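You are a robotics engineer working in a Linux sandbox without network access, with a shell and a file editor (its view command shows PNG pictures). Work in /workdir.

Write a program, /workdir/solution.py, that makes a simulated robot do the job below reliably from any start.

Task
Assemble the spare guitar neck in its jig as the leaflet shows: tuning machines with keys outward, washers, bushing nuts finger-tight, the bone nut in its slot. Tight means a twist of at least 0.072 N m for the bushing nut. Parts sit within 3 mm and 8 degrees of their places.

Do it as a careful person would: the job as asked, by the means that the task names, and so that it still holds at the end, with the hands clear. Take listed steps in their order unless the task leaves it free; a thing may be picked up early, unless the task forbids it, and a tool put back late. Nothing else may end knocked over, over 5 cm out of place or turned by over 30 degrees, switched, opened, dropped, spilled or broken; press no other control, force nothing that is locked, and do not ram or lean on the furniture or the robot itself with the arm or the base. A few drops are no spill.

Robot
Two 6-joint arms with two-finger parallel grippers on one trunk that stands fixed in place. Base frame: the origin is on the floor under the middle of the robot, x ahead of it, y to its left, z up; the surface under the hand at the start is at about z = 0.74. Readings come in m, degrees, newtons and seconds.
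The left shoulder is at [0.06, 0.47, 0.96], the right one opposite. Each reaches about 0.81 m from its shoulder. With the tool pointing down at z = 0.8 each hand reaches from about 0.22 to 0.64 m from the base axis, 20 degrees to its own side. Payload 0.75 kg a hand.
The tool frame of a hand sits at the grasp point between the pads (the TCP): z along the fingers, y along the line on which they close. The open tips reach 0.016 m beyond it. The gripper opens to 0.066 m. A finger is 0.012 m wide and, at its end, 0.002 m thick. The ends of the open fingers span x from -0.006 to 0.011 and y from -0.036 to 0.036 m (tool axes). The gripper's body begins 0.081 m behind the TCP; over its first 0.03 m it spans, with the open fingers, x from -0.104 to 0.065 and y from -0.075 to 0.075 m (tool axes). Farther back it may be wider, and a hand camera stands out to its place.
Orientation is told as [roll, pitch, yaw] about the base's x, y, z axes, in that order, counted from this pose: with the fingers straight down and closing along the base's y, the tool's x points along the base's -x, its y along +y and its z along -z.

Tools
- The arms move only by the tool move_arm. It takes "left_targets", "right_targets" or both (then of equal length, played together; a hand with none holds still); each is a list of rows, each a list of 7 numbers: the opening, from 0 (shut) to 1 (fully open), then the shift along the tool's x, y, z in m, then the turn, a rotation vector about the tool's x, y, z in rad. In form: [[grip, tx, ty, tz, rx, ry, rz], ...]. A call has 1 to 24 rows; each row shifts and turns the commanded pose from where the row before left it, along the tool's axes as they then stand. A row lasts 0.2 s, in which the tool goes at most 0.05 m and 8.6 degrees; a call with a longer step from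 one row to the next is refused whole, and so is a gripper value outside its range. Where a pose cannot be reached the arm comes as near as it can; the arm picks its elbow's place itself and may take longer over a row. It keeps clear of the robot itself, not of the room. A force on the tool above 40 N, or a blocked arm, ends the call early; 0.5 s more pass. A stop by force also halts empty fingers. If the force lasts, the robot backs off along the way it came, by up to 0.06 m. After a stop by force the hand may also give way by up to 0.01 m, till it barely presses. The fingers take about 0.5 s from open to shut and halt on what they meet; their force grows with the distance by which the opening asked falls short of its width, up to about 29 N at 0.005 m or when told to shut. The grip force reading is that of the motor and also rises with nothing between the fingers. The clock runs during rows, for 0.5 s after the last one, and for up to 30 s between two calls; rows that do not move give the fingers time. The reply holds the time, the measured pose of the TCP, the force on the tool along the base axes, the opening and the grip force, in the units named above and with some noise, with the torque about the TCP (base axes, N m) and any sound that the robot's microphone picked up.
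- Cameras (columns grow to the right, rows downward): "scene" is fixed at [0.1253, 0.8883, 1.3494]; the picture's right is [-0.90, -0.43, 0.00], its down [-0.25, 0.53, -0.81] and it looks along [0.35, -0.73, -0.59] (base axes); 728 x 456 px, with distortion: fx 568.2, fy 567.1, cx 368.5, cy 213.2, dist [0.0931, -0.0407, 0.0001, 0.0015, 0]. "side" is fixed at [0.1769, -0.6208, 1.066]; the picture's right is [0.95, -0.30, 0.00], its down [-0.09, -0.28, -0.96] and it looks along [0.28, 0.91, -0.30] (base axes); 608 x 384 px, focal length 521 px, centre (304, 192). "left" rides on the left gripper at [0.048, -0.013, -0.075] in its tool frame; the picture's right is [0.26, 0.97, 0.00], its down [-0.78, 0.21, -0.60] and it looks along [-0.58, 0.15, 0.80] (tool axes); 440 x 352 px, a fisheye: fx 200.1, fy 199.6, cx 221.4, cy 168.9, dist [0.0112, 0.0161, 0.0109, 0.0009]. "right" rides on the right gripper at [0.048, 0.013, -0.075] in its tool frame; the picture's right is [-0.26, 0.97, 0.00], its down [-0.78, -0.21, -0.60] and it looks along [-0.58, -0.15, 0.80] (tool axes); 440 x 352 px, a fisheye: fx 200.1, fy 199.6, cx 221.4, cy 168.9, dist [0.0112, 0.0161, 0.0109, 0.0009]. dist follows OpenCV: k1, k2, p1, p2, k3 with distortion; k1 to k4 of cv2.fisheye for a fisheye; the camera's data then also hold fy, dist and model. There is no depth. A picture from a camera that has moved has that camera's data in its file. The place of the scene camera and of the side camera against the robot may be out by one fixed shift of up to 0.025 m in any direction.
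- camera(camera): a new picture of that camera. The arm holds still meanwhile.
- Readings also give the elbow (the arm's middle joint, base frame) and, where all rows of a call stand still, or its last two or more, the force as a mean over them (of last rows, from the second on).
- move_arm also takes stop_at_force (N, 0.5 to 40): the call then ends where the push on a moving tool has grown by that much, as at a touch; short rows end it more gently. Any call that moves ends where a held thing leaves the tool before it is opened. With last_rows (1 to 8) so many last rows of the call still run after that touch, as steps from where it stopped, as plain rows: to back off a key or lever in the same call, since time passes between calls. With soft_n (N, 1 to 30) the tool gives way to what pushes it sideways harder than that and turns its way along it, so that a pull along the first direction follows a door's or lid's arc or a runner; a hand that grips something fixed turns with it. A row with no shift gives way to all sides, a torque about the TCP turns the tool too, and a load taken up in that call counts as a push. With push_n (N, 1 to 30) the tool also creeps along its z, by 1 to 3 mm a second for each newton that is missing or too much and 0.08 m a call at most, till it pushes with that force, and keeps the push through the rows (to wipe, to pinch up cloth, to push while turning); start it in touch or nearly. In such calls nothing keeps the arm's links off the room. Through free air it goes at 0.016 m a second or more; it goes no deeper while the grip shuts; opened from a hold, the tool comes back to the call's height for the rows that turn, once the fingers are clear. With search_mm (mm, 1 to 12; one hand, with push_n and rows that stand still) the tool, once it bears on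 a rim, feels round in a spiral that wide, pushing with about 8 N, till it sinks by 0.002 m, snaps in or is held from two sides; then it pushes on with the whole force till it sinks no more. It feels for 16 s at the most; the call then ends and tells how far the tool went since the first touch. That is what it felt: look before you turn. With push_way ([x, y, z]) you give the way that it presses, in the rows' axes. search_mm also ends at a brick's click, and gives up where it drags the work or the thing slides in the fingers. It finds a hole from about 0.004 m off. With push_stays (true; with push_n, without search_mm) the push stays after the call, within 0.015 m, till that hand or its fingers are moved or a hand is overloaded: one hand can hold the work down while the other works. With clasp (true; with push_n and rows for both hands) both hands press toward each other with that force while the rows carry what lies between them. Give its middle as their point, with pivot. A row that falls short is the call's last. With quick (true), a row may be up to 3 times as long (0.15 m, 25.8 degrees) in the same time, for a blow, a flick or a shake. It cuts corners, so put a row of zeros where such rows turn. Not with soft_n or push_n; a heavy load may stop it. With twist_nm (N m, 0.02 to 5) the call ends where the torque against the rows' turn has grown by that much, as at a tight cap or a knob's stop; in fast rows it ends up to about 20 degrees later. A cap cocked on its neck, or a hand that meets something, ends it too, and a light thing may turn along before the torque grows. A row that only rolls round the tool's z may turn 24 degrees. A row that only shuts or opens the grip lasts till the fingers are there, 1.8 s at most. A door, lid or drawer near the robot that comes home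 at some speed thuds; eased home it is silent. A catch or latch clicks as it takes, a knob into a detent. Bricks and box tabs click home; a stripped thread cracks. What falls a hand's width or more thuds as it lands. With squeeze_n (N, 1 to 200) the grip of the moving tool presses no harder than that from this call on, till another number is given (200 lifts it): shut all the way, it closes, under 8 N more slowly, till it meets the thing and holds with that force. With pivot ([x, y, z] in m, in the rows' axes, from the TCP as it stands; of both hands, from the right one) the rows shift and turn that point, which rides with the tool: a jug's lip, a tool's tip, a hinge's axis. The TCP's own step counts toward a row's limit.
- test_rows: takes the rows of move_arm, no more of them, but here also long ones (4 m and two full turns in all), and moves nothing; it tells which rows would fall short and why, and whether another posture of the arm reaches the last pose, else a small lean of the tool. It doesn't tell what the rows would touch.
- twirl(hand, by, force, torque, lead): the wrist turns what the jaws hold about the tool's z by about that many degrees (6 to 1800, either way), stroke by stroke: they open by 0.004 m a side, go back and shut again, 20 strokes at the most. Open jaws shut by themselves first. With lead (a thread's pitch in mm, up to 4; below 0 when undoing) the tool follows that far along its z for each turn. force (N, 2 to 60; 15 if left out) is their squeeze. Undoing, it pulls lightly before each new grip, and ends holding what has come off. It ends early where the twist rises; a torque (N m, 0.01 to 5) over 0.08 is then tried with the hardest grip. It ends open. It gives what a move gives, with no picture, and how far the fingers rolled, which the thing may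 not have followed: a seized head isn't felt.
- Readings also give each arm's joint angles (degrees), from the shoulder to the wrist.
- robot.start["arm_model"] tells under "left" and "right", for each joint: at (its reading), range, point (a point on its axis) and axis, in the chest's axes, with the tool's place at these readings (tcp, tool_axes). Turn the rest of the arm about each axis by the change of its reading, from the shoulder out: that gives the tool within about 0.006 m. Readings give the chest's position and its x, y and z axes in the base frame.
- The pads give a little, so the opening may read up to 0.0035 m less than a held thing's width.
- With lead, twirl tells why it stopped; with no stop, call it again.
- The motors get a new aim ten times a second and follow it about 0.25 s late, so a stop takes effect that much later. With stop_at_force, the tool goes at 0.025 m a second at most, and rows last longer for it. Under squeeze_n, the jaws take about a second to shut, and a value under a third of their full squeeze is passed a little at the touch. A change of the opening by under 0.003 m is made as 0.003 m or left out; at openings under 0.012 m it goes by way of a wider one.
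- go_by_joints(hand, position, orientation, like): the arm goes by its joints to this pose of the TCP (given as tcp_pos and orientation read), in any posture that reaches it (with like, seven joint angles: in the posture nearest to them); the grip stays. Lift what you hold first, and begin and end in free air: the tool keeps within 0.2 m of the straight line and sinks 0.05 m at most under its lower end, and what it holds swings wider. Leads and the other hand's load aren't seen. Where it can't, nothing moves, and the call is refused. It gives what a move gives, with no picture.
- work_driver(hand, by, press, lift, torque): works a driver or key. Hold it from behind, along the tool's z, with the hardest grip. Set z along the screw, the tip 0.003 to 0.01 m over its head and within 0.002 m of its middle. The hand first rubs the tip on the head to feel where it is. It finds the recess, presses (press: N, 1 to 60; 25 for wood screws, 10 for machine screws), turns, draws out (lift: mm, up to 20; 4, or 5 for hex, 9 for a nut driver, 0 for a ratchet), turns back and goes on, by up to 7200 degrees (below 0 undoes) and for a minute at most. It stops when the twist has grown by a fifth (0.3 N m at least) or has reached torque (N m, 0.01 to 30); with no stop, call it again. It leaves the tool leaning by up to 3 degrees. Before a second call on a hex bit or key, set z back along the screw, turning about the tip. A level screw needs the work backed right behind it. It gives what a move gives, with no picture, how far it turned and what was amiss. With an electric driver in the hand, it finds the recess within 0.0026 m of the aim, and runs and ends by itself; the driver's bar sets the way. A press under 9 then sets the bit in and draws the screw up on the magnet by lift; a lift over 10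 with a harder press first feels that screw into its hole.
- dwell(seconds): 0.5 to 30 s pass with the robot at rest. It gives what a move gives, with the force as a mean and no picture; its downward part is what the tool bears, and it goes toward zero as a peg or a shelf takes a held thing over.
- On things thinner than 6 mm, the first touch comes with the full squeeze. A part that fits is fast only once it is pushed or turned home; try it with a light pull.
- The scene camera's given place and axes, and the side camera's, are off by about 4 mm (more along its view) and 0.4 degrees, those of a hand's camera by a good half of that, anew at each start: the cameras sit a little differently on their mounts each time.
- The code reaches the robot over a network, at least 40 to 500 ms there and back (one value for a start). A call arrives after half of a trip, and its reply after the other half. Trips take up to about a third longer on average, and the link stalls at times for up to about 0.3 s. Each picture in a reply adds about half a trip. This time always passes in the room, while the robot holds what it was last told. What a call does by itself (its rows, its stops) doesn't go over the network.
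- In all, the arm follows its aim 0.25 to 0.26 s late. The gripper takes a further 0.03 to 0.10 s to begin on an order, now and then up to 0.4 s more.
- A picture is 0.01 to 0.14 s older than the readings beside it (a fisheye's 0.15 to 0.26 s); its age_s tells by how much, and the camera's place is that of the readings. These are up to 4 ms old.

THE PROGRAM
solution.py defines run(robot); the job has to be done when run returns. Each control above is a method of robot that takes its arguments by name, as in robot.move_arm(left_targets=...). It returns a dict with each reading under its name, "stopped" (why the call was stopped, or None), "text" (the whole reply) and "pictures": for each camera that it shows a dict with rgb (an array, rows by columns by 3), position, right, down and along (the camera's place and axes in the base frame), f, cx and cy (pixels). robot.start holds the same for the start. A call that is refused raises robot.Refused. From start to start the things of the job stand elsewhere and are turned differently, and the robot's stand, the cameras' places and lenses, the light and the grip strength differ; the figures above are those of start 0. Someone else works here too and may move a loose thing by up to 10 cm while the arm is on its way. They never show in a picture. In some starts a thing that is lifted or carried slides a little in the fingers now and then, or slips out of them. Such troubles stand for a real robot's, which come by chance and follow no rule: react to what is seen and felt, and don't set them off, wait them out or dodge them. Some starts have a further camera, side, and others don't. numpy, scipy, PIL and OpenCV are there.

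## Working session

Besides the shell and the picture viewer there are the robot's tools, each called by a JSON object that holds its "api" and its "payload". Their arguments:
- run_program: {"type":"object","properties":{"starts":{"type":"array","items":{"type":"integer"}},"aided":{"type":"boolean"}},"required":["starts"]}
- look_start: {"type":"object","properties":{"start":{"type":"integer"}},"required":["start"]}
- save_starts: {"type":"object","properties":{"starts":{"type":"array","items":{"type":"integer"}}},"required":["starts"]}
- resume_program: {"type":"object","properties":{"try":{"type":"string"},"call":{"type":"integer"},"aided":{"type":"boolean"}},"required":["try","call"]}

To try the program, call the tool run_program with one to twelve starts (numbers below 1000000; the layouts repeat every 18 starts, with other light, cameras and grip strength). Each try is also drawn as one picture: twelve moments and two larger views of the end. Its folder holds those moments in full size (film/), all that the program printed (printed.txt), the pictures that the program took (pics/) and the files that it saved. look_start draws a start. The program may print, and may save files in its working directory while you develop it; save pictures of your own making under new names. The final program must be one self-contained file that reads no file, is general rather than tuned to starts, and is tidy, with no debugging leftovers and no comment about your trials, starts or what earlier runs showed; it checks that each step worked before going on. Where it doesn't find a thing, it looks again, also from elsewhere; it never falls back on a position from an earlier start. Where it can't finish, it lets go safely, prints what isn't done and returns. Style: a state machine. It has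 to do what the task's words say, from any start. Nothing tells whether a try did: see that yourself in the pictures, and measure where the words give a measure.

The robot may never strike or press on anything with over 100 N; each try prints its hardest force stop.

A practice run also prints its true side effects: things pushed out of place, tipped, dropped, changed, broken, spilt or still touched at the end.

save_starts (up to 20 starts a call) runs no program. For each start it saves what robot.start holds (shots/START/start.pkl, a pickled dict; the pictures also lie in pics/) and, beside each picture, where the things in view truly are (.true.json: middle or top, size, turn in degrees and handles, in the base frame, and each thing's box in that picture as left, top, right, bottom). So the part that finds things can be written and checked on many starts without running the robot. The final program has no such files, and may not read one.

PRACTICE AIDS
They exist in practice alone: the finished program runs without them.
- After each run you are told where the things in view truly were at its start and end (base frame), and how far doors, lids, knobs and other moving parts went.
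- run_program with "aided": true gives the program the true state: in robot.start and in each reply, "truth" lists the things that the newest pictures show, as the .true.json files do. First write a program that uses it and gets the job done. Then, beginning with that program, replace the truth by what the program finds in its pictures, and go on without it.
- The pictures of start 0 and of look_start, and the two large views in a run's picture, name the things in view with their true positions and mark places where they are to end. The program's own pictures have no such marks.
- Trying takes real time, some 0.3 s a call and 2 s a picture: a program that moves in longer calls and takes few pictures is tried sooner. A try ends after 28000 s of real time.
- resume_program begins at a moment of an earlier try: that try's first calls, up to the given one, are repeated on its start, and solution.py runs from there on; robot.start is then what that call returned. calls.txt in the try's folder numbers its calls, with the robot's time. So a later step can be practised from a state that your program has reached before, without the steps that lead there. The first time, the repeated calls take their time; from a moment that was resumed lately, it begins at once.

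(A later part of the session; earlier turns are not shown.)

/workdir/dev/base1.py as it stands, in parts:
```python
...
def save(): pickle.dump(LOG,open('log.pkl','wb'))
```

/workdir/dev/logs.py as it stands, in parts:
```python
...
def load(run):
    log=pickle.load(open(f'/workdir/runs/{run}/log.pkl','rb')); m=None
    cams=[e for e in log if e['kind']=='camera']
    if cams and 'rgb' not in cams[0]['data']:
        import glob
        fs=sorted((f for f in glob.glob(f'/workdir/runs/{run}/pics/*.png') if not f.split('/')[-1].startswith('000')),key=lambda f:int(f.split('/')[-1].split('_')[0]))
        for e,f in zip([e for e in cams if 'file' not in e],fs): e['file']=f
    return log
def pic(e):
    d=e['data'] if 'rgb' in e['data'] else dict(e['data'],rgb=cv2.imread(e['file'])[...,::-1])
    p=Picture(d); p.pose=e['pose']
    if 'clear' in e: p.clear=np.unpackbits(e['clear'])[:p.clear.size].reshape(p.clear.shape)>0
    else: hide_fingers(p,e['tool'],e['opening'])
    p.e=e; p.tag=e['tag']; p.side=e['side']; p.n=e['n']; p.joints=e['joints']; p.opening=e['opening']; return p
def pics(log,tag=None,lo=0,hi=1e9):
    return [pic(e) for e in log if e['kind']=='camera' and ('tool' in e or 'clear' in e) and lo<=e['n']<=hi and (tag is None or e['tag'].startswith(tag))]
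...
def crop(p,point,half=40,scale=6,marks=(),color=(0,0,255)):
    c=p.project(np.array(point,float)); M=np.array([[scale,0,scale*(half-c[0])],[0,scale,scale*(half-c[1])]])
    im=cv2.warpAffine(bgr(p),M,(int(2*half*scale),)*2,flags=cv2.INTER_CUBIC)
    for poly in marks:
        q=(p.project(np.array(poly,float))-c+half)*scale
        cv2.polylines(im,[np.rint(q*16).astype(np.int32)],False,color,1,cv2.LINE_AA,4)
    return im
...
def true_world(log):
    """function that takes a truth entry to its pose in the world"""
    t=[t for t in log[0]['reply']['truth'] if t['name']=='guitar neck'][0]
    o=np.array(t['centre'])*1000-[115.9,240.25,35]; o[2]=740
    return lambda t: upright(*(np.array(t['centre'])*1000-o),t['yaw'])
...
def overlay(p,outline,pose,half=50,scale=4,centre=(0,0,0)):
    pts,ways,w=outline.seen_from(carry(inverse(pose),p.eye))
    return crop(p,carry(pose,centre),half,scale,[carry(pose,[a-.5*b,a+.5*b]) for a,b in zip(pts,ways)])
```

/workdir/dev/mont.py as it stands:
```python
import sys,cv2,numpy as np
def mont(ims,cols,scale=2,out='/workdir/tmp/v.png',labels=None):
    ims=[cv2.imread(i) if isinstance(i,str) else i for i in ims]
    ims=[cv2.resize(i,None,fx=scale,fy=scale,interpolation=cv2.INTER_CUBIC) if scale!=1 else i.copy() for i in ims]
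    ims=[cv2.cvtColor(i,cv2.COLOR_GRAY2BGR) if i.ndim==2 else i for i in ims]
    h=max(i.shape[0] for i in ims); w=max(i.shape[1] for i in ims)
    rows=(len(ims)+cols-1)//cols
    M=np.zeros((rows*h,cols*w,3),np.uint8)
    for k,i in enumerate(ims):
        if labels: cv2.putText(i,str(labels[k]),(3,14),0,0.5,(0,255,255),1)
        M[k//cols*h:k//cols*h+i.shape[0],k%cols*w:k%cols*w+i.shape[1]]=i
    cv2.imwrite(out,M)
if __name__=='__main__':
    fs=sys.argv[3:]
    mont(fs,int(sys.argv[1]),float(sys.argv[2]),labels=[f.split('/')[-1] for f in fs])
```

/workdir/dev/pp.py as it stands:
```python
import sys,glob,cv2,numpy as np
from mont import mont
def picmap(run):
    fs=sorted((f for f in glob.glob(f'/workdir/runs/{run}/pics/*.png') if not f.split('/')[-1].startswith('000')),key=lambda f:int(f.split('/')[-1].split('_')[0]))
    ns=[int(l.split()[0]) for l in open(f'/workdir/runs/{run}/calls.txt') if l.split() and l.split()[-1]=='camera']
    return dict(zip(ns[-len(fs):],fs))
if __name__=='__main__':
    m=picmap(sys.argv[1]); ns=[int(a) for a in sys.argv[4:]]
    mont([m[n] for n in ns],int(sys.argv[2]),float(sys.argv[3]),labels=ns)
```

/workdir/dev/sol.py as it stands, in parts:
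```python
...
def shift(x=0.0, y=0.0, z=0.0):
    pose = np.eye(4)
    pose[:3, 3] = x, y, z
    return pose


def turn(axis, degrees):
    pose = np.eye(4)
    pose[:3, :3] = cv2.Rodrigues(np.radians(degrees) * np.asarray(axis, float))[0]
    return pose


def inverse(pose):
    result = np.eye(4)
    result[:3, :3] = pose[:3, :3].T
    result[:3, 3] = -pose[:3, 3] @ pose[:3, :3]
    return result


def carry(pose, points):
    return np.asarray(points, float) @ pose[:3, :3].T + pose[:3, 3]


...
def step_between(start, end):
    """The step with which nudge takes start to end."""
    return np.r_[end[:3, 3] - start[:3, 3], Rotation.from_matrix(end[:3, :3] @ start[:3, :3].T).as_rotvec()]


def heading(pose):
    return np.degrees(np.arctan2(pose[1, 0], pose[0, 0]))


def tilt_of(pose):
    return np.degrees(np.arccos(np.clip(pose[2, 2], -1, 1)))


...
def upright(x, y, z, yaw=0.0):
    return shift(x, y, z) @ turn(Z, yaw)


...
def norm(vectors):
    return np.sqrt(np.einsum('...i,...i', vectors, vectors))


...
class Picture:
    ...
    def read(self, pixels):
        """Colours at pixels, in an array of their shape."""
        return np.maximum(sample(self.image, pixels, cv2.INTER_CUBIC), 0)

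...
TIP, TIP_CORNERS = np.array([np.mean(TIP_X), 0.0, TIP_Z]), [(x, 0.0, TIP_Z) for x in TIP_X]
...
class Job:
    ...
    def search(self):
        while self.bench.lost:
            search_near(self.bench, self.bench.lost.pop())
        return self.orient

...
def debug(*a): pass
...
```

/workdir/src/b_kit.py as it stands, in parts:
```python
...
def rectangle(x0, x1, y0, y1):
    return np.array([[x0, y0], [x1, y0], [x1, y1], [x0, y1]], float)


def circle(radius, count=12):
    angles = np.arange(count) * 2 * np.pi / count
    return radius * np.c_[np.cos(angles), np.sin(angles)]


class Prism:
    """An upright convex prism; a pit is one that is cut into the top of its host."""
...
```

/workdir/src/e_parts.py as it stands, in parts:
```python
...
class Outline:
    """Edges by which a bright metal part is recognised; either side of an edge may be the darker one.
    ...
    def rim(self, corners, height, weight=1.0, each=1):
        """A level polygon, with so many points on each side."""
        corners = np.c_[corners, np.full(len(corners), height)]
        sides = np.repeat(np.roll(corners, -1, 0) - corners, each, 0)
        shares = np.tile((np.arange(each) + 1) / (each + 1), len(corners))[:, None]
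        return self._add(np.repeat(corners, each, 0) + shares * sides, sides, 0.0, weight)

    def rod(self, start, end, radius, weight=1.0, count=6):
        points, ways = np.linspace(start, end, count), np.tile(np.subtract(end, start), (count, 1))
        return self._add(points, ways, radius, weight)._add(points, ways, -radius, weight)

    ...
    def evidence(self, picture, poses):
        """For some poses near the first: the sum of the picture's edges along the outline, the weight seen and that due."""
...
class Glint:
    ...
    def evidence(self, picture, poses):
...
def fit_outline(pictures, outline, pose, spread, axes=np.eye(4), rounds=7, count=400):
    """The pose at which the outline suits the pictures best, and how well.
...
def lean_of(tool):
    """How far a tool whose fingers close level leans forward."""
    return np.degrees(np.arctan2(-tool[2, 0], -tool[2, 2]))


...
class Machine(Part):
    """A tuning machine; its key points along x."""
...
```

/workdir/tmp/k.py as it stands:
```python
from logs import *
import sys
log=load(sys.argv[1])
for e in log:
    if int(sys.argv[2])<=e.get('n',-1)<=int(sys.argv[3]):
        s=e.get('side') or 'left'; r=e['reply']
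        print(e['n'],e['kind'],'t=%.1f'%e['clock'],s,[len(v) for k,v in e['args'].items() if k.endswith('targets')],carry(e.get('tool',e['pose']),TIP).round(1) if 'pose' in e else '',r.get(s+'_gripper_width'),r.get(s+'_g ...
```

View /workdir/tmp/v.png

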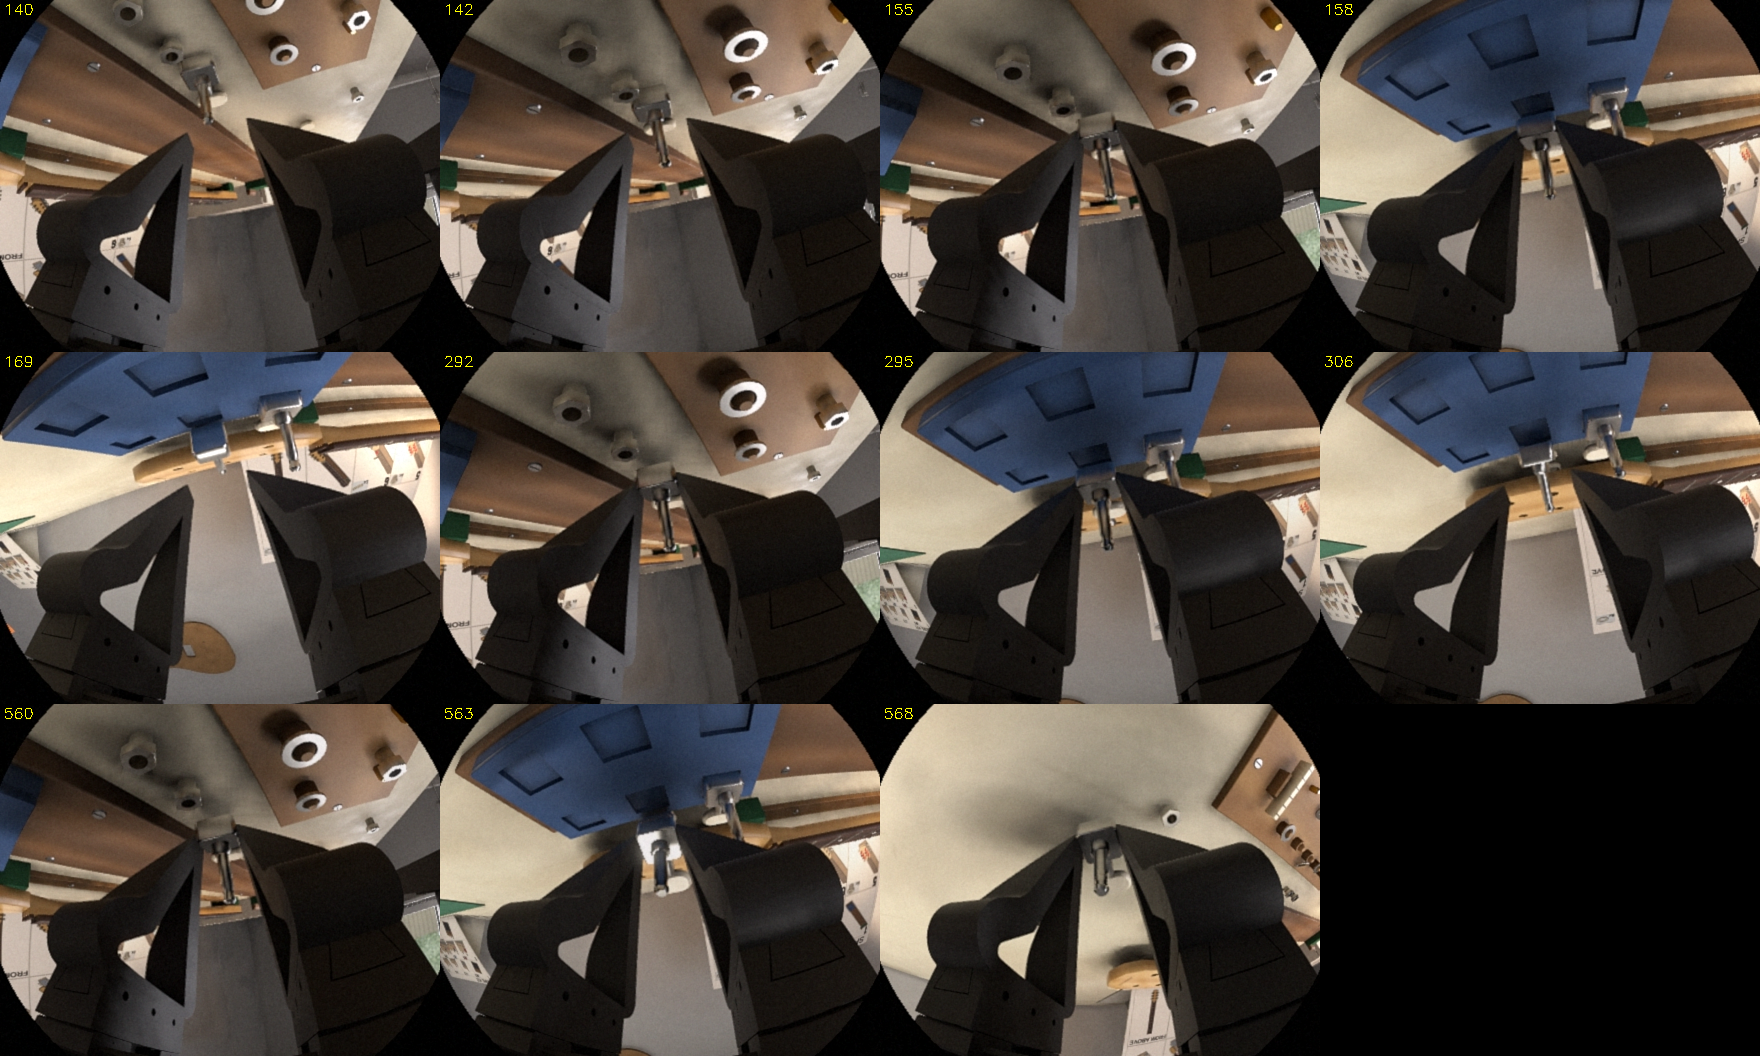

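```bash
cd /workdir; cat > tmp/m53.py <<'E'
from logs import *
log=load('059_start53'); W=true_world(log); ims=[]
for p in pics(log,None,136,570):
    if p.n in (142,155,158,169,285,292,295,306,547,560,563,568):
        tip=carry(p.e['tool'],TIP)
        t=min((t for t in p.e['reply']['truth'] if 'machine' in t['name']),key=lambda t:norm(W(t)[:3,3]-tip))
        print(p.n,tip.round(1),round(lean_of(turn(Z,-heading(p.e['tool'])+180)@p.e['tool'])),W(t)[:3,3].round(1),t['yaw'],t['size'],{k:v for k,v in t.items() if k not in('name','centre','yaw','size','box')})
        ims.append(crop(p,W(t)[:3,3],45,4))
mont(ims,4,1.0)
E
dev/py tmp/m53.py; dev/py tmp/k.py 059_start53 292 306 | cut -c1-150
```

```text
142 [-66.6 138.   22.6] 44 [-63.1 153.2  20. ] -15.0 [0.022, 0.048, 0.041] {'tilt': 0, 'foot_top_z': [0.74, 0.781]}
155 [-70.2 134.7  17.1] 39 [-66.1 152.2  31. ] -16.0 [0.022, 0.048, 0.041] {'tilt': 1, 'foot_top_z': [0.75, 0.792]}
158 [20.5  0.1 40.5] 40 [37.9  0.2 54. ] -90.0 [0.022, 0.048, 0.041] {'tilt': 1, 'foot_top_z': [0.773, 0.814]}
169 [22.7  0.5 59.2] 64 [55.9  0.2 29. ] -89.0 [0.022, 0.048, 0.041] {'tilt': 63, 'foot_top_z': [0.738, 0.799]}
285 [-66.1 139.4  22.8] 44 [-62.1 153.2  20. ] -16.0 [0.022, 0.048, 0.041] {'tilt': 0, 'foot_top_z': [0.74, 0.781]}
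292 [-66.2 138.4  18. ] 40 [-62.1 153.2  31. ] -15.0 [0.022, 0.048, 0.041] {'tilt': 0, 'foot_top_z': [0.751, 0.792]}
295 [19.9  1.8 41.9] 40 [32.9  2.2 58. ] -90.0 [0.022, 0.048, 0.041] {'tilt': 9, 'foot_top_z': [0.774, 0.822]}
306 [23.8 -0.9 55.5] 40 [51.9  0.2 38. ] -90.0 [0.022, 0.048, 0.041] {'tilt': 30, 'foot_top_z': [0.749, 0.808]}
547 [-65.2 137.2  21. ] 44 [-62.1 152.2  20. ] -15.0 [0.022, 0.048, 0.041] {'tilt': 0, 'foot_top_z': [0.74, 0.781]}
560 [-65.7 137.   20. ] 40 [-62.1 152.2  33. ] -16.0 [0.022, 0.048, 0.041] {'tilt': 1, 'foot_top_z': [0.753, 0.794]}
563 [23.9  1.6 45.2] 40 [28.9  1.2 67. ] -90.0 [0.022, 0.048, 0.041] {'tilt': 34, 'foot_top_z': [0.777, 0.838]}
568 [ -56.2 -174.3   21.9] 7 [ -43.1 -164.8   37. ] -53.0 [0.022, 0.048, 0.041] {'tilt': 3, 'foot_top_z': [0.756, 0.799]}
292 camera t=553.0 right [] [-66.2 138.4  18. ] None None None []
293 move_arm t=559.0 left [24]  0.0339 0.1 [2.7, -0.8, -0.3] []
294 move_arm t=564.5 right [24] [20.   2.  41.8] 0.0188 33.0 [-8.5, -10.4, 4.7] []
295 camera t=564.5 right [] [19.9  1.8 41.9] None None None []
296 go_by_joints t=566.2 right [] [26.2  0.1 42.7] 0.0188 33.6 [8.5, 11.3, -5.5] []
297 move_arm t=567.0 right [1] [26.3  0.2 42.8] 0.0188 33.1 [7.3, 9.3, -5.5] []
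298 go_by_joints t=567.9 right [] [25.2 -0.8 34.9] 0.0188 32.9 [-7.4, -9.3, 2.0] []
299 move_arm t=568.8 right [1] [25.4 -0.6 34.9] 0.0188 32.5 [-7.5, -9.1, 2.7] []
300 go_by_joints t=569.7 right [] [26.2 -0.6 29.3] 0.0188 33.0 [-6.4, -10.3, 4.9] []
301 move_arm t=570.6 right [1] [26.3 -0.5 29.3] 0.0188 32.6 [-8.0, -10.0, 3.5] []
302 move_arm t=575.6 right [22] [24.1  0.2 27.8] 0.0188 33.0 [-14.2, -16.5, 9.3] []
303 go_by_joints t=576.5 right [] [24.2  0.2 28. ] 0.0188 32.8 [2.0, 2.5, 0.5] []
304 move_arm t=578.0 right [3] [24.2  0.1 28.1] 0.0338 0.0 [1.8, 2.7, -2.1] []
305 move_arm t=579.6 right [5] [23.6 -1.1 55.5] 0.0338 0.1 [7.8, 9.3, -4.4] []
306 camera t=579.6 right [] [23.8 -0.9 55.5] None None None []
```

View /workdir/tmp/v.png

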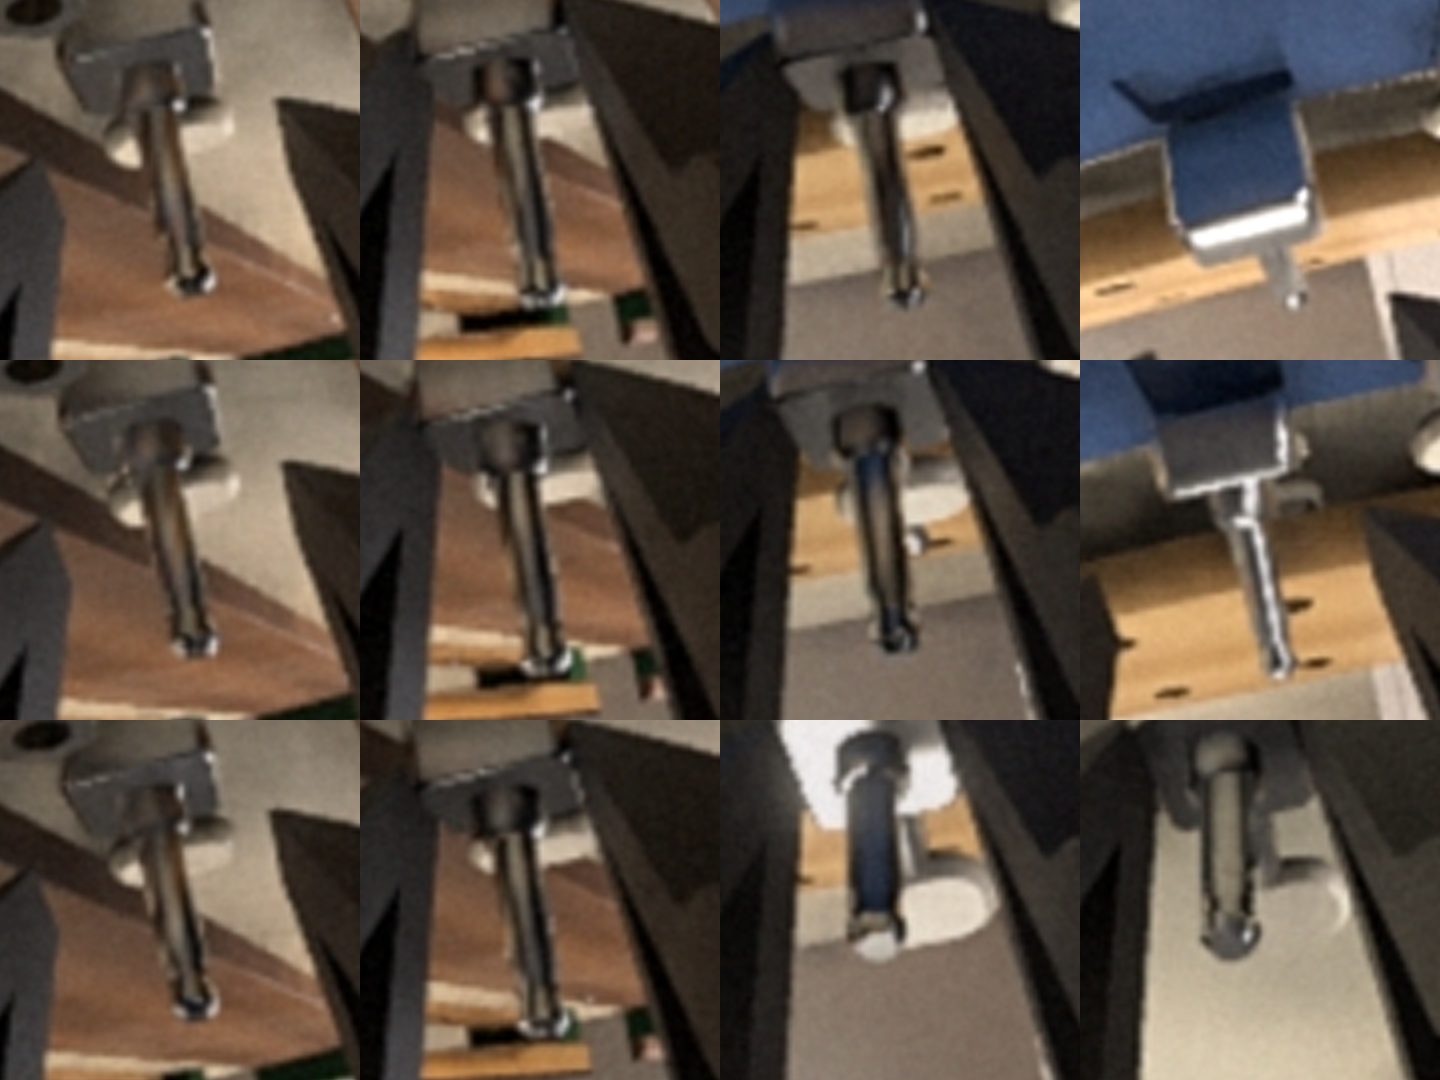

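```bash
cd /workdir; cat > tmp/mh.py <<'E'
from logs import *
import glob,re,os
S=[]
for d in sorted(glob.glob('/workdir/runs/05[0-9]_start*')+glob.glob('/workdir/runs/04[89]_start*')):
    run=d.split('/')[-1]
    try: log=load(run); W=true_world(log); L=open(d+'/debug.txt').read().split('\n')
    except Exception as e: continue
    E={e['n']:e for e in log if 'n' in e}; kind=None; first=False
    for l in L:
        w=l.split()
        if len(w)<3: continue
        if w[1]=='fetch': kind='machine' if 'tuning' in l else None; first=True
        if w[1]=='in' and kind:
            n=int(w[0]); e=E.get(n)
            if not e or e['kind']!='camera' or 'tool' not in e or not e['reply'].get('truth') or not 16.5<e['opening']<21: continue
            v=[float(x) for x in re.search(r'\[(.*)\]',l).group(1).split()]
            tip=carry(e['tool'],TIP); ts=[t for t in e['reply']['truth'] if 'machine' in t['name']]
            if not ts: continue
            t=min(ts,key=lambda t:norm(W(t)[:3,3]-tip-12*Z))
            if norm(W(t)[:3,3]-tip)>30: continue
            tool=e['tool']; lean=np.degrees(np.arctan2(tool[2,0],-tool[2,2]))
            S.append(dict(run=run,n=n,first=first,step=v,tilt=t.get('tilt'),centre=W(t)[:3,3],yaw=t['yaw'],tool=tool,lean=-lean,scores=w[-2:],e={k:e[k] for k in e if k not in('reply',)}))
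            first=False
pickle.dump(S,open('/workdir/tmp/mh.pkl','wb')); print(len(S))
for s in S:
    if abs(s['step'][4])>3 or s['tilt']>9 : print(s['run'],s['n'],s['first'],'lean %.0f'%s['lean'],s['step'],s['scores'],'true tilt',s['tilt'])
E
dev/py tmp/mh.py
```

```text
873
052_start11 305 False lean 20 [0.5, 0.3, -0.4, -0.0, -6.5, -0.0] ['87', '87'] true tilt 0
052_start11 362 False lean -32 [-1.0, 0.0, 0.0, -0.0, 5.4, 0.0] ['127', '127'] true tilt 4
052_start13 310 False lean 20 [2.5, -0.1, 1.0, 0.0, -20.6, 0.0] ['94', '94'] true tilt 24
052_start13 320 False lean 41 [3.5, 0.2, -0.3, 0.0, -23.7, 0.0] ['103', '103'] true tilt 24
052_start13 330 False lean 65 [-0.0, -0.2, 0.8, -0.0, 0.0, 0.0] ['37', '33'] true tilt 24
052_start13 344 False lean 48 [2.5, 0.1, 0.2, 0.0, -19.2, 0.0] ['83', '83'] true tilt 41
052_start13 392 False lean 36 [5.1, 0.4, -1.2, -0.0, -23.8, 0.0] ['107', '107'] true tilt 24
052_start13 402 False lean 60 [0.9, -0.2, 1.8, -0.0, -5.0, 0.0] ['68', '68'] true tilt 24
052_start13 412 False lean 65 [0.0, -0.2, 1.2, 0.0, 0.0, -0.0] ['41', '39'] true tilt 24
052_start13 426 False lean 48 [2.9, -0.1, -0.7, -0.0, -19.2, -0.0] ['79', '79'] true tilt 41
052_start13 469 False lean 32 [1.9, -0.1, 1.0, -0.0, -12.8, 0.0] ['75', '75'] true tilt 24
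052_start13 479 False lean 45 [3.8, 0.3, -0.5, -0.0, -20.3, -0.0] ['90', '90'] true tilt 24
052_start13 489 False lean 65 [0.0, -0.0, 1.2, -0.0, 0.0, -0.0] ['64', '80'] true tilt 21
052_start13 503 False lean 48 [2.6, -0.1, -0.1, 0.0, -16.6, -0.0] ['55', '55'] true tilt 38
052_start14 230 False lean 32 [1.6, 0.1, 0.3, -0.0, -8.6, -0.0] ['72', '72'] true tilt 8
052_start3 375 False lean 36 [-0.2, 0.1, -0.9, -0.0, 4.0, -0.0] ['110', '110'] true tilt 4
052_start4 383 False lean -26 [-1.9, 0.1, 0.1, 0.0, 9.0, 0.0] ['88', '88'] true tilt 8
052_start8 125 False lean 32 [-1.0, 0.0, 1.7, -0.0, 11.8, -0.0] ['88', '88'] true tilt 0
052_start8 135 False lean 45 [0.3, -0.1, 1.1, 0.0, 0.0, 0.0] ['73', '73'] true tilt 13
052_start8 149 False lean 48 [-1.9, -0.1, -4.4, -0.0, 5.0, 0.0] ['117', '117'] true tilt 15
052_start8 329 False lean -8 [-1.1, -0.5, 0.1, 0.0, 6.2, -0.0] ['125', '125'] true tilt 0
056_start1 106 False lean -32 [-1.1, 0.1, 0.1, -0.0, 7.6, -0.0] ['112', '112'] true tilt 4
056_start12 453 True lean -16 [-0.3, -0.2, -0.1, -0.0, 9.9, 0.0] ['115', '115'] true tilt 16
056_start2 187 True lean 25 [-1.5, -0.0, -2.4, 0.0, 0.0, -0.0] ['63', '89'] true tilt 15
056_start2 191 False lean 21 [-5.6, 0.4, 3.0, -0.0, 32.1, -0.0] ['119', '119'] true tilt 18
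056_start2 357 True lean -16 [-0.4, 0.1, 0.1, 0.0, 4.4, 0.0] ['101', '101'] true tilt 0
057_start18 323 True lean -16 [0.2, 0.1, 0.2, 0.0, 4.5, 0.0] ['104', '104'] true tilt 0
057_start18 405 True lean -32 [-1.3, 0.1, 0.1, 0.0, 8.2, -0.0] ['111', '111'] true tilt 0
057_start18 409 False lean -24 [1.1, -0.1, 0.1, 0.0, -6.8, 0.0] ['127', '127'] true tilt 8
057_start23 213 False lean -7 [-1.3, 0.2, 0.3, 0.0, 4.3, -0.0] ['129', '129'] true tilt 4
057_start23 631 True lean -16 [3.4, 0.1, 0.0, 0.0, -16.0, 0.0] ['152', '152'] true tilt 14
057_start25 141 True lean -4 [-1.3, -0.4, 0.3, 0.0, 4.1, 0.0] ['131', '131'] true tilt 0
057_start25 144 False lean -10 [-1.0, 0.2, 0.0, 0.0, 9.9, 0.0] ['124', '124'] true tilt 4
057_start25 177 False lean -32 [-0.7, 0.2, 0.2, 0.0, 7.9, -0.0] ['129', '129'] true tilt 7
057_start29 80 False lean -32 [-0.8, -0.0, 0.0, -0.0, 4.3, -0.0] ['119', '119'] true tilt 3
057_start29 282 False lean -5 [-2.0, 0.3, -0.2, -0.0, 9.3, -0.0] ['91', '91'] true tilt 9
059_start39 80 False lean -28 [-0.8, 0.4, 0.0, -0.0, 5.5, -0.0] ['93', '93'] true tilt 1
059_start39 168 True lean 32 [-1.0, 0.1, 1.7, 0.0, 11.7, -0.0] ['93', '93'] true tilt 0
059_start39 170 False lean 43 [-0.0, 0.2, -0.1, 0.0, -0.0, -0.0] ['90', '90'] true tilt 11
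059_start39 180 False lean 44 [-0.0, 0.0, -0.1, -0.0, 0.0, -0.0] ['84', '84'] true tilt 11
059_start39 190 False lean 43 [0.1, -0.0, 0.3, -0.0, 0.0, 0.0] ['84', '81'] true tilt 11
059_start39 200 False lean 44 [0.1, -0.1, 0.2, -0.0, -0.0, -0.0] ['84', '84'] true tilt 12
059_start39 215 False lean 44 [0.0, -0.0, 0.1, 0.0, -0.0, 0.0] ['93', '80'] true tilt 13
059_start43 137 True lean -4 [-1.8, -0.3, 0.4, 0.0, 7.1, 0.0] ['118', '118'] true tilt 0
059_start45 208 True lean -24 [0.3, -0.0, 0.0, 0.0, 6.9, 0.0] ['133', '133'] true tilt 7
059_start45 258 False lean 25 [-1.1, -0.0, 1.1, 0.0, 11.5, -0.0] ['88', '88'] true tilt 6
059_start45 277 True lean 32 [-0.9, 0.1, 1.8, -0.0, 11.9, -0.0] ['85', '85'] true tilt 1
059_start45 279 False lean 44 [0.0, 0.1, 0.0, -0.0, 0.0, -0.0] ['92', '92'] true tilt 11
059_start45 289 False lean 44 [-0.1, 0.1, -0.2, -0.0, 0.0, 0.0] ['81', '87'] true tilt 12
059_start45 299 False lean 44 [0.1, -0.1, 0.2, 0.0, 0.0, 0.0] ['76', '80'] true tilt 12
059_start45 309 False lean 44 [-0.1, -0.2, -0.3, -0.0, -0.0, 0.0] ['81', '81'] true tilt 12
059_start45 326 False lean 48 [0.1, 0.0, 0.3, 0.0, 0.0, -0.0] ['69', '81'] true tilt 16
059_start45 395 False lean 12 [-1.6, -0.0, 0.1, -0.0, 11.5, 0.0] ['109', '109'] true tilt 7
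059_start46 267 False lean -30 [-0.6, 0.1, 0.0, 0.0, 4.7, 0.0] ['117', '117'] true tilt 4
059_start49 308 False lean -8 [-1.3, 0.0, 0.2, 0.0, 6.2, 0.0] ['137', '137'] true tilt 0
059_start50 258 False lean 40 [-1.8, -0.1, 1.7, -0.0, 4.7, -0.0] ['104', '104'] true tilt 4
059_start53 158 False lean 40 [-5.0, 0.0, -2.4, -0.0, 23.6, 0.0] ['104', '104'] true tilt 1
059_start53 270 True lean -4 [-0.5, 0.0, -0.0, -0.0, 4.4, -0.0] ['151', '151'] true tilt 0
059_start53 563 False lean 40 [6.2, -0.3, 3.6, 0.0, -34.4, 0.0] ['125', '125'] true tilt 34
059_start59 324 False lean -8 [-0.6, -0.1, 0.1, 0.0, 4.0, -0.0] ['134', '134'] true tilt 0
```

```bash
cd /workdir; cat > tmp/mh2.py <<'E'
from logs import *
S=pickle.load(open('/workdir/tmp/mh.pkl','rb'))
def true_pose(s):
    best=None
    tool=s['tool']
    # machine upright, key along +-tool x
    for sign in (1,-1):
        pose=upright(0,0,0,s['yaw']+90); 
    pose=upright(0,0,0,s['yaw']+90); pose[:3,3]=s['centre']-carry(pose,(14.5,0,20.6)); return pose
if __name__=='__main__':
    ims=[]
    for key in (('059_start39',168),('059_start45',277),('059_start53',158),('052_start8',125)):
        s=[s for s in S if (s['run'],s['n'])==key][0]; p=pic(s['e']); pose=true_pose(s)
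        pose,sc=fit_outline([p],Machine.OUTLINE,pose,(.5,.5,.5,0,0,.5)); print(key,sc)
        ims+=[crop(p,carry(pose,(0,0,18)),48,5),overlay(p,Machine.OUTLINE,pose,48,5,(0,0,18))]
    mont(ims,4,1.0)
E
dev/py tmp/mh2.py
```

```text
('059_start39', 168) 0.7191836009982208
('059_start45', 277) 1.1158453714348848
('059_start53', 158) 0.5776437372437813
('052_start8', 125) 0.6842588013754263
```

View /workdir/tmp/v.png

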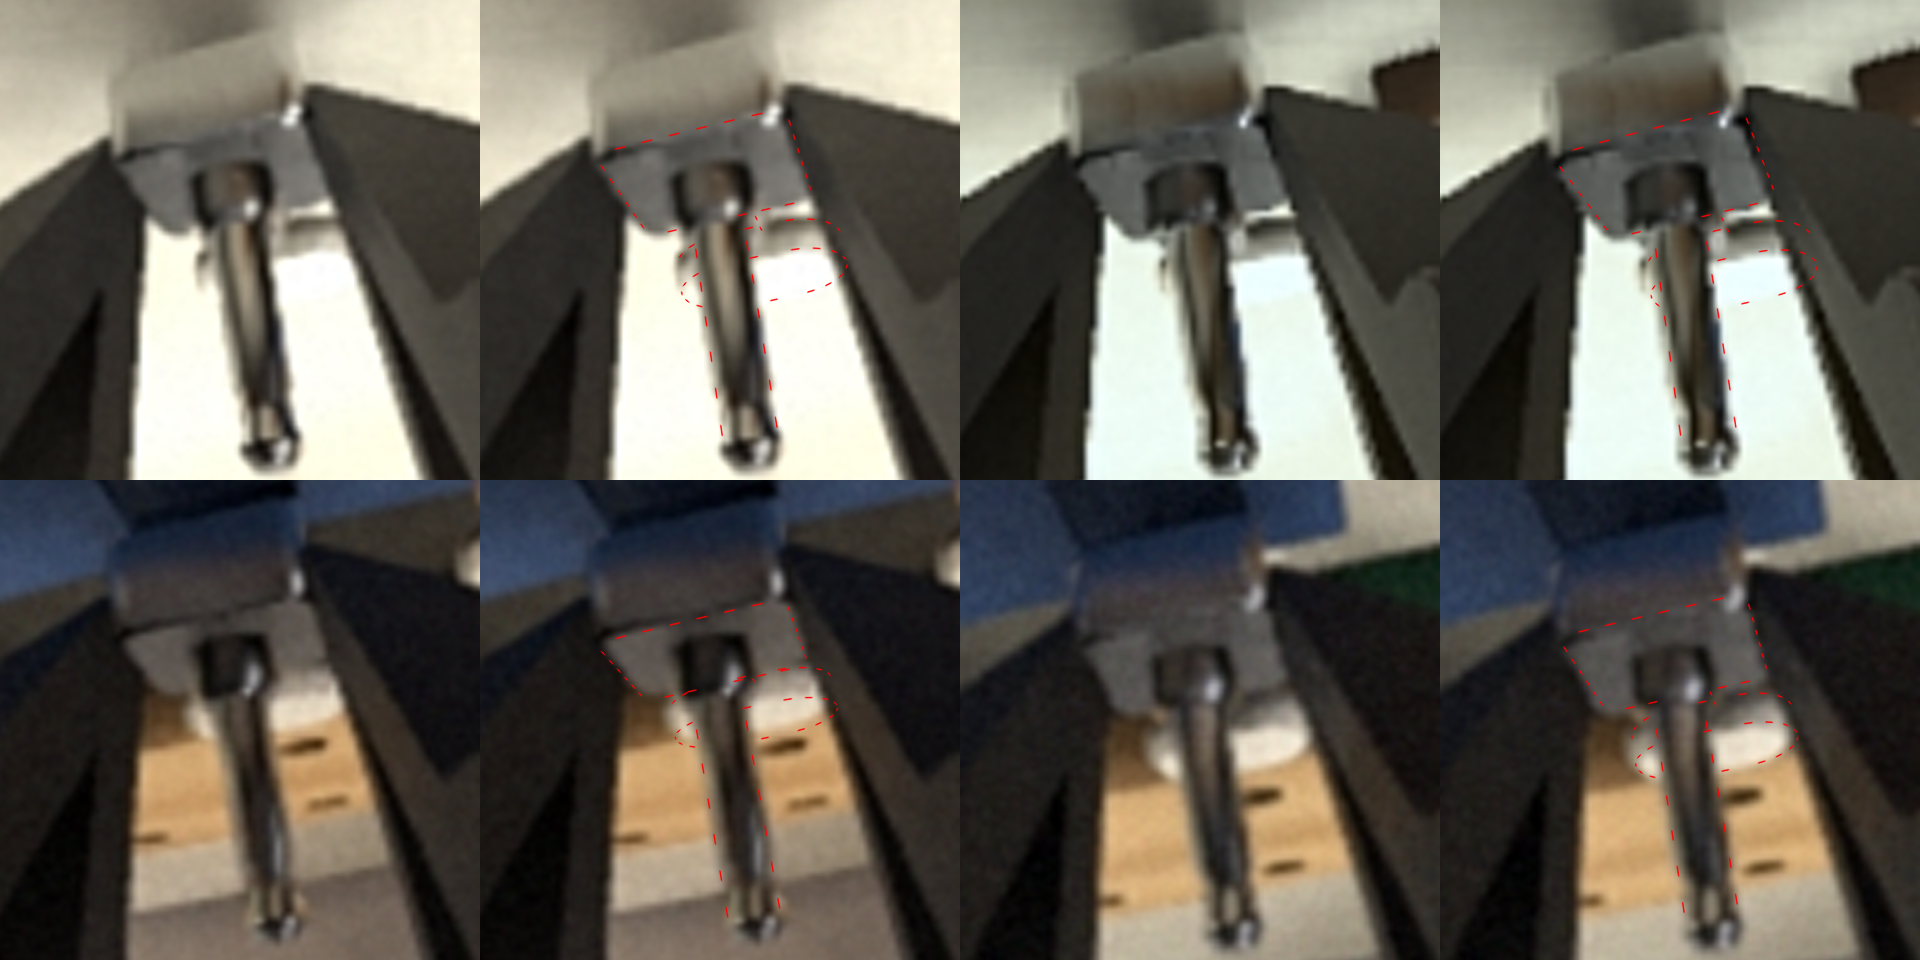

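```bash
cd /workdir; cat > tmp/mh3.py <<'E'
from logs import *
from mh2 import true_pose,S
import collections
G=[s for s in S if s['tilt']<=1]
print(len(G),collections.Counter(int(round(s['lean']/8)*8) for s in G))
rng=np.random.default_rng(0); out=[]
by=collections.defaultdict(list)
for s in G: by[int(round(s['lean']/8)*8)].append(s)
keys=(('059_start39',168),('059_start45',277),('059_start53',158),('052_start8',125),('052_start11',305),('057_start18',405),('059_start43',137),('052_start8',329))
pick=[s for k,v in by.items() for s in [v[i] for i in rng.permutation(len(v))[:(30 if k>=24 else 10)]]]+[s for s in S if (s['run'],s['n']) in keys]
for s in pick:
    p=pic(s['e']); p.e=None
    pose,sc=fit_outline([p],Machine.OUTLINE,true_pose(s),(.5,.5,.3,0,0,.5),rounds=4,count=100)
    out.append(dict(run=s['run'],n=s['n'],p=p,pose=pose,tool=s['tool'],lean=s['lean'],sc=sc))
print(len(out),np.percentile([o['sc'] for o in out],[0,5,50]))
for o in out: o['p'].image=o['p'].image.astype(np.uint8)
pickle.dump(out,open('/workdir/tmp/mh3.pkl','wb'))
E
PYTHONPATH=tmp dev/py tmp/mh3.py; cat > tmp/mh4.py <<'E'
from logs import *
O=pickle.load(open('/workdir/tmp/mh3.pkl','rb'))
sol_=list(Machine.OUTLINE.solids)
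cands={}
for r in (3.4,3.7,4.0,4.3):
    cands['collar side r%.1f'%r]=Outline(*sol_).rod((0,0,11.5),(0,0,14),r,1,3)
    cands['collar base r%.1f'%r]=Outline(*sol_,Prism(circle(r-.3),10.8,15)).rim(circle(r,12),10.8)
for z in (14,14.5,15,15.5,16,17): cands['collar top z%.1f'%z]=Outline(*sol_).rim(circle(3.9,12),z)
for z in (39.5,40,40.5,41,41.5,42):
    for r in (2,2.6): cands['top z%.1f r%.1f'%(z,r)]=Outline(Prism(circle(r-.3),10.8,z)).rim(circle(r,12),z)
for h in (9,9.25,9.5,9.75):
    cands['bottom %.2f'%h]=Outline(Prism(rectangle(-h,h,-h,h),0,10.8)).rim(rectangle(-h,h,-h,h),0,each=6)
    cands['toprim %.2f'%h]=Outline(*sol_).rim(rectangle(-h,h,-h,h),10.8,each=6)
for r in (2.3,2.5,2.8,3.0): cands['post %.1f'%r]=Outline(*sol_).rod((0,0,19),(0,0,37),r)
cands['keytop']=Outline(*sol_).rim(Machine.KEY,9.1); cands['keybot']=Outline(*sol_).rim(Machine.KEY,5)
R={k:[] for k in cands}
for o in O:
    p=o['p']; p.image=p.image.astype(np.float32)
    for k,c in cands.items():
        s,w,d=c.evidence(p,o['pose'][None]); R[k].append((o['lean'],s[0],w[0]))
for k,v in R.items():
    v=np.array(v); print(k,[round(v[m,1].sum()/max(v[m,2].sum(),1),2) for m in (v[:,0]<-10,abs(v[:,0])<=10,(v[:,0]>10)&(v[:,0]<26),v[:,0]>26)])
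E
dev/py tmp/mh4.py
```

```text
Traceback (most recent call last):
  File "/workdir/tmp/mh3.py", line 1, in <module>
    from logs import *
  File "/workdir/dev/logs.py", line 1, in <module>
    import pickle,sys,numpy as np,cv2
ModuleNotFoundError: No module named 'cv2'
Traceback (most recent call last):
  File "/workdir/tmp/mh4.py", line 2, in <module>
    O=pickle.load(open('/workdir/tmp/mh3.pkl','rb'))
                  ~~~~^^^^^^^^^^^^^^^^^^^^^^^^^^^^^
FileNotFoundError: [Errno 2] No such file or directory: '/workdir/tmp/mh3.pkl'
```

```bash
cd /workdir; cat dev/py; dev/py tmp/mh3.py; dev/py tmp/mh4.py
```

```text
#!/bin/bash
PYTHONPATH=/workdir/dev:$PYTHONPATH exec python3 "$@"
657 Counter({32: 99, 0: 83, -16: 79, -32: 71, -8: 70, 24: 62, -24: 57, 16: 53, 40: 46, 8: 37})
168 [0.57 0.67 0.98]
collar side r3.4 [np.float64(0.7), np.float64(0.15), np.float64(0.71), np.float64(0.91)]
collar base r3.4 [np.float64(0.55), np.float64(0.24), np.float64(0.51), np.float64(0.21)]
collar side r3.7 [np.float64(0.69), np.float64(0.04), np.float64(0.93), np.float64(1.18)]
collar base r3.7 [np.float64(0.63), np.float64(0.33), np.float64(0.52), np.float64(0.39)]
collar side r4.0 [np.float64(0.61), np.float64(0.08), np.float64(1.1), np.float64(1.41)]
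collar base r4.0 [np.float64(0.76), np.float64(0.42), np.float64(0.56), np.float64(0.61)]
collar side r4.3 [np.float64(0.74), np.float64(0.25), np.float64(1.13), np.float64(1.43)]
collar base r4.3 [np.float64(0.89), np.float64(0.48), np.float64(0.65), np.float64(0.78)]
collar top z14.0 [np.float64(0.47), np.float64(-0.08), np.float64(0.05), np.float64(0.18)]
collar top z14.5 [np.float64(0.47), np.float64(-0.06), np.float64(-0.05), np.float64(0.05)]
collar top z15.0 [np.float64(0.47), np.float64(-0.01), np.float64(-0.11), np.float64(-0.14)]
collar top z15.5 [np.float64(0.47), np.float64(0.02), np.float64(-0.14), np.float64(-0.32)]
collar top z16.0 [np.float64(0.48), np.float64(0.07), np.float64(-0.12), np.float64(-0.27)]
collar top z17.0 [np.float64(0.48), np.float64(0.08), np.float64(-0.02), np.float64(-0.1)]
top z39.5 r2.0 [np.float64(0.31), np.float64(0.2), np.float64(0.08), np.float64(-0.06)]
top z39.5 r2.6 [np.float64(0.3), np.float64(0.38), np.float64(0.18), np.float64(-0.08)]
top z40.0 r2.0 [np.float64(0.36), np.float64(0.3), np.float64(0.2), np.float64(0.09)]
top z40.0 r2.6 [np.float64(0.25), np.float64(0.37), np.float64(0.2), np.float64(0.04)]
top z40.5 r2.0 [np.float64(0.4), np.float64(0.37), np.float64(0.31), np.float64(0.3)]
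top z40.5 r2.6 [np.float64(0.23), np.float64(0.29), np.float64(0.23), np.float64(0.22)]
top z41.0 r2.0 [np.float64(0.43), np.float64(0.32), np.float64(0.3), np.float64(0.38)]
top z41.0 r2.6 [np.float64(0.26), np.float64(0.22), np.float64(0.15), np.float64(0.26)]
top z41.5 r2.0 [np.float64(0.44), np.float64(0.23), np.float64(0.22), np.float64(0.3)]
top z41.5 r2.6 [np.float64(0.3), np.float64(0.11), np.float64(0.09), np.float64(0.21)]
top z42.0 r2.0 [np.float64(0.48), np.float64(0.12), np.float64(0.15), np.float64(0.22)]
top z42.0 r2.6 [np.float64(0.33), np.float64(0.04), np.float64(0.06), np.float64(0.19)]
bottom 9.00 [np.float64(1.29), np.float64(0.13), np.float64(0.45), np.float64(0.65)]
toprim 9.00 [np.float64(1.26), np.float64(1.04), np.float64(0.96), np.float64(0.71)]
bottom 9.25 [np.float64(1.18), np.float64(0.09), np.float64(0.44), np.float64(0.6)]
toprim 9.25 [np.float64(1.39), np.float64(1.12), np.float64(1.02), np.float64(0.78)]
bottom 9.50 [np.float64(1.04), np.float64(0.1), np.float64(0.4), np.float64(0.53)]
toprim 9.50 [np.float64(1.28), np.float64(0.98), np.float64(0.95), np.float64(0.72)]
bottom 9.75 [np.float64(0.8), np.float64(0.12), np.float64(0.32), np.float64(0.43)]
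toprim 9.75 [np.float64(1.12), np.float64(0.72), np.float64(0.83), np.float64(0.66)]
post 2.3 [np.float64(0.0), np.float64(0.83), np.float64(1.4), np.float64(1.47)]
post 2.5 [np.float64(0.74), np.float64(1.28), np.float64(1.42), np.float64(1.41)]
post 2.8 [np.float64(0.58), np.float64(1.01), np.float64(1.14), np.float64(1.15)]
post 3.0 [np.float64(0.42), np.float64(0.81), np.float64(0.89), np.float64(0.91)]
keytop [np.float64(1.13), np.float64(1.04), np.float64(0.7), np.float64(0.6)]
keybot [np.float64(0.72), np.float64(0.88), np.float64(0.81), np.float64(1.15)]
```

```bash
cd /workdir; cat > tmp/mh5.py <<'E'
from logs import *
import sys
O=pickle.load(open('/workdir/tmp/mh3.pkl','rb'))
O=[o for i,o in enumerate(O) if o['lean']>26 or i%2==0]
H,K=Machine.HOUSING,Machine.KEY
def make(base=1,side=1,bottom=.6,top=1,key=1,keyb=1,post=.6,cap=np.inf,rb=4.3):
    o=Outline(Prism(H,0,10.8),Prism(K,5,9.1),Prism(circle(2.4),10.8,41.5),*([Prism(circle(3.8),10.8,14.5)] if base else []),cap=cap)
    o.rim(H,10.8,each=6).rim(K,9.1,key).rim(K,5,keyb).rod((12,0,7.4),(21,0,7.4),1.85,.6,4).rod((0,0,19),(0,0,37),2.5,post)
    if base: o.rim(circle(rb,12),10.8,base)
    if side: o.rod((0,0,11.5),(0,0,14),4.2,side,3)
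    if bottom: o.rim(rectangle(-9,9,-9,9),0,bottom,each=6)
    if top: o.rim(circle(2.0,8),41.2,top)
    return o
def estimate(p,outline,tool,held,eye):
    pinch=carry(held,carry(inverse(held),TIP-2*Z)*Z); ray=pinch-eye
    axes=inverse(held)@shift(*pinch)@turn(Y,np.degrees(np.arctan2(ray[0],ray[2])))
    a,sa=fit_outline([p],outline,tool@held,(1,.15,0,0,0,0),axes,rounds=4,count=60)
    b,sb=fit_outline([p],outline,tool@held,(1.5,.15,0,0,18,0),axes,count=300,rounds=6)
    return a,sa,b,sb
V=dict(old=Machine.OUTLINE,all=make(),notop=make(top=0),nobot=make(bottom=0),b2=make(base=2,bottom=1),k5=make(key=.5,keyb=.7,bottom=1))
for name in sys.argv[1:]:
    R=[]
    for o in O:
        p=o['p']; p.image=p.image.astype(np.float32); tool=o['tool']; held=inverse(tool)@o['pose']; eye=carry(inverse(tool),p.eye)
        for err in (0,[9,-9,18,-18][o['n']%4]):
            h=shift(*TIP-2*Z)@turn(Y,err)@shift(*-TIP+2*Z)@held
            a,sa,b,sb=estimate(p,V[name],tool,h,eye)
            ang=np.degrees(norm(step_between(a,b)[3:])); take=ang>4 and sb>sa+.12+ang/150
            f=b if take else a
            R.append((o['lean'],err,tilt_of(f),tilt_of(b),norm((f-o['pose'])[:3,3]),sb-sa,ang,sb))
    R=np.array(R); np.save('/workdir/tmp/mh5_%s.npy'%name,R)
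    for lab,m in (('lean>26',R[:,0]>26),('other',R[:,0]<=26)):
        z=m&(R[:,1]==0); n=m&(R[:,1]!=0)
        print(name,lab,z.sum(),'still: bad>5 %d (raw %d) >10 %d'%((R[z,2]>5).sum(),(R[z,3]>5).sum(),(R[z,2]>10).sum()),'| moved: bad>5 %d (raw %d) >10 %d'%((R[n,2]>5).sum(),(R[n,3]>5).sum(),(R[n,2]>10).sum()),'pos>2: %d %d'%((R[z,4]>2).sum(),(R[n,4]>2).sum()),'score %.2f'%np.median(R[z,7]),flush=True)
E
time (dev/py tmp/mh5.py old all notop & dev/py tmp/mh5.py nobot b2 k5; wait)
```

```text
nobot lean>26 67 still: bad>5 0 (raw 1) >10 0 | moved: bad>5 5 (raw 1) >10 0 pos>2: 0 1 score 0.96
nobot other 51 still: bad>5 0 (raw 4) >10 0 | moved: bad>5 6 (raw 2) >10 2 pos>2: 0 4 score 0.98
old lean>26 67 still: bad>5 2 (raw 2) >10 2 | moved: bad>5 11 (raw 4) >10 6 pos>2: 0 8 score 0.93
old other 51 still: bad>5 0 (raw 2) >10 0 | moved: bad>5 7 (raw 2) >10 2 pos>2: 0 3 score 1.09
b2 lean>26 67 still: bad>5 0 (raw 0) >10 0 | moved: bad>5 7 (raw 2) >10 1 pos>2: 0 2 score 0.97
b2 other 51 still: bad>5 0 (raw 2) >10 0 | moved: bad>5 10 (raw 5) >10 4 pos>2: 0 5 score 0.90
all lean>26 67 still: bad>5 0 (raw 0) >10 0 | moved: bad>5 6 (raw 1) >10 1 pos>2: 0 2 score 0.97
all other 51 still: bad>5 0 (raw 3) >10 0 | moved: bad>5 7 (raw 3) >10 3 pos>2: 0 4 score 0.95
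k5 lean>26 67 still: bad>5 0 (raw 1) >10 0 | moved: bad>5 7 (raw 2) >10 0 pos>2: 0 1 score 1.00
k5 other 51 still: bad>5 1 (raw 5) >10 0 | moved: bad>5 12 (raw 6) >10 3 pos>2: 0 5 score 0.94
notop lean>26 67 still: bad>5 0 (raw 0) >10 0 | moved: bad>5 9 (raw 0) >10 3 pos>2: 0 4 score 0.99
notop other 51 still: bad>5 0 (raw 2) >10 0 | moved: bad>5 14 (raw 6) >10 6 pos>2: 0 7 score 1.04
real	0m42.846s
user	1m19.482s
sys	0m1.172s
```

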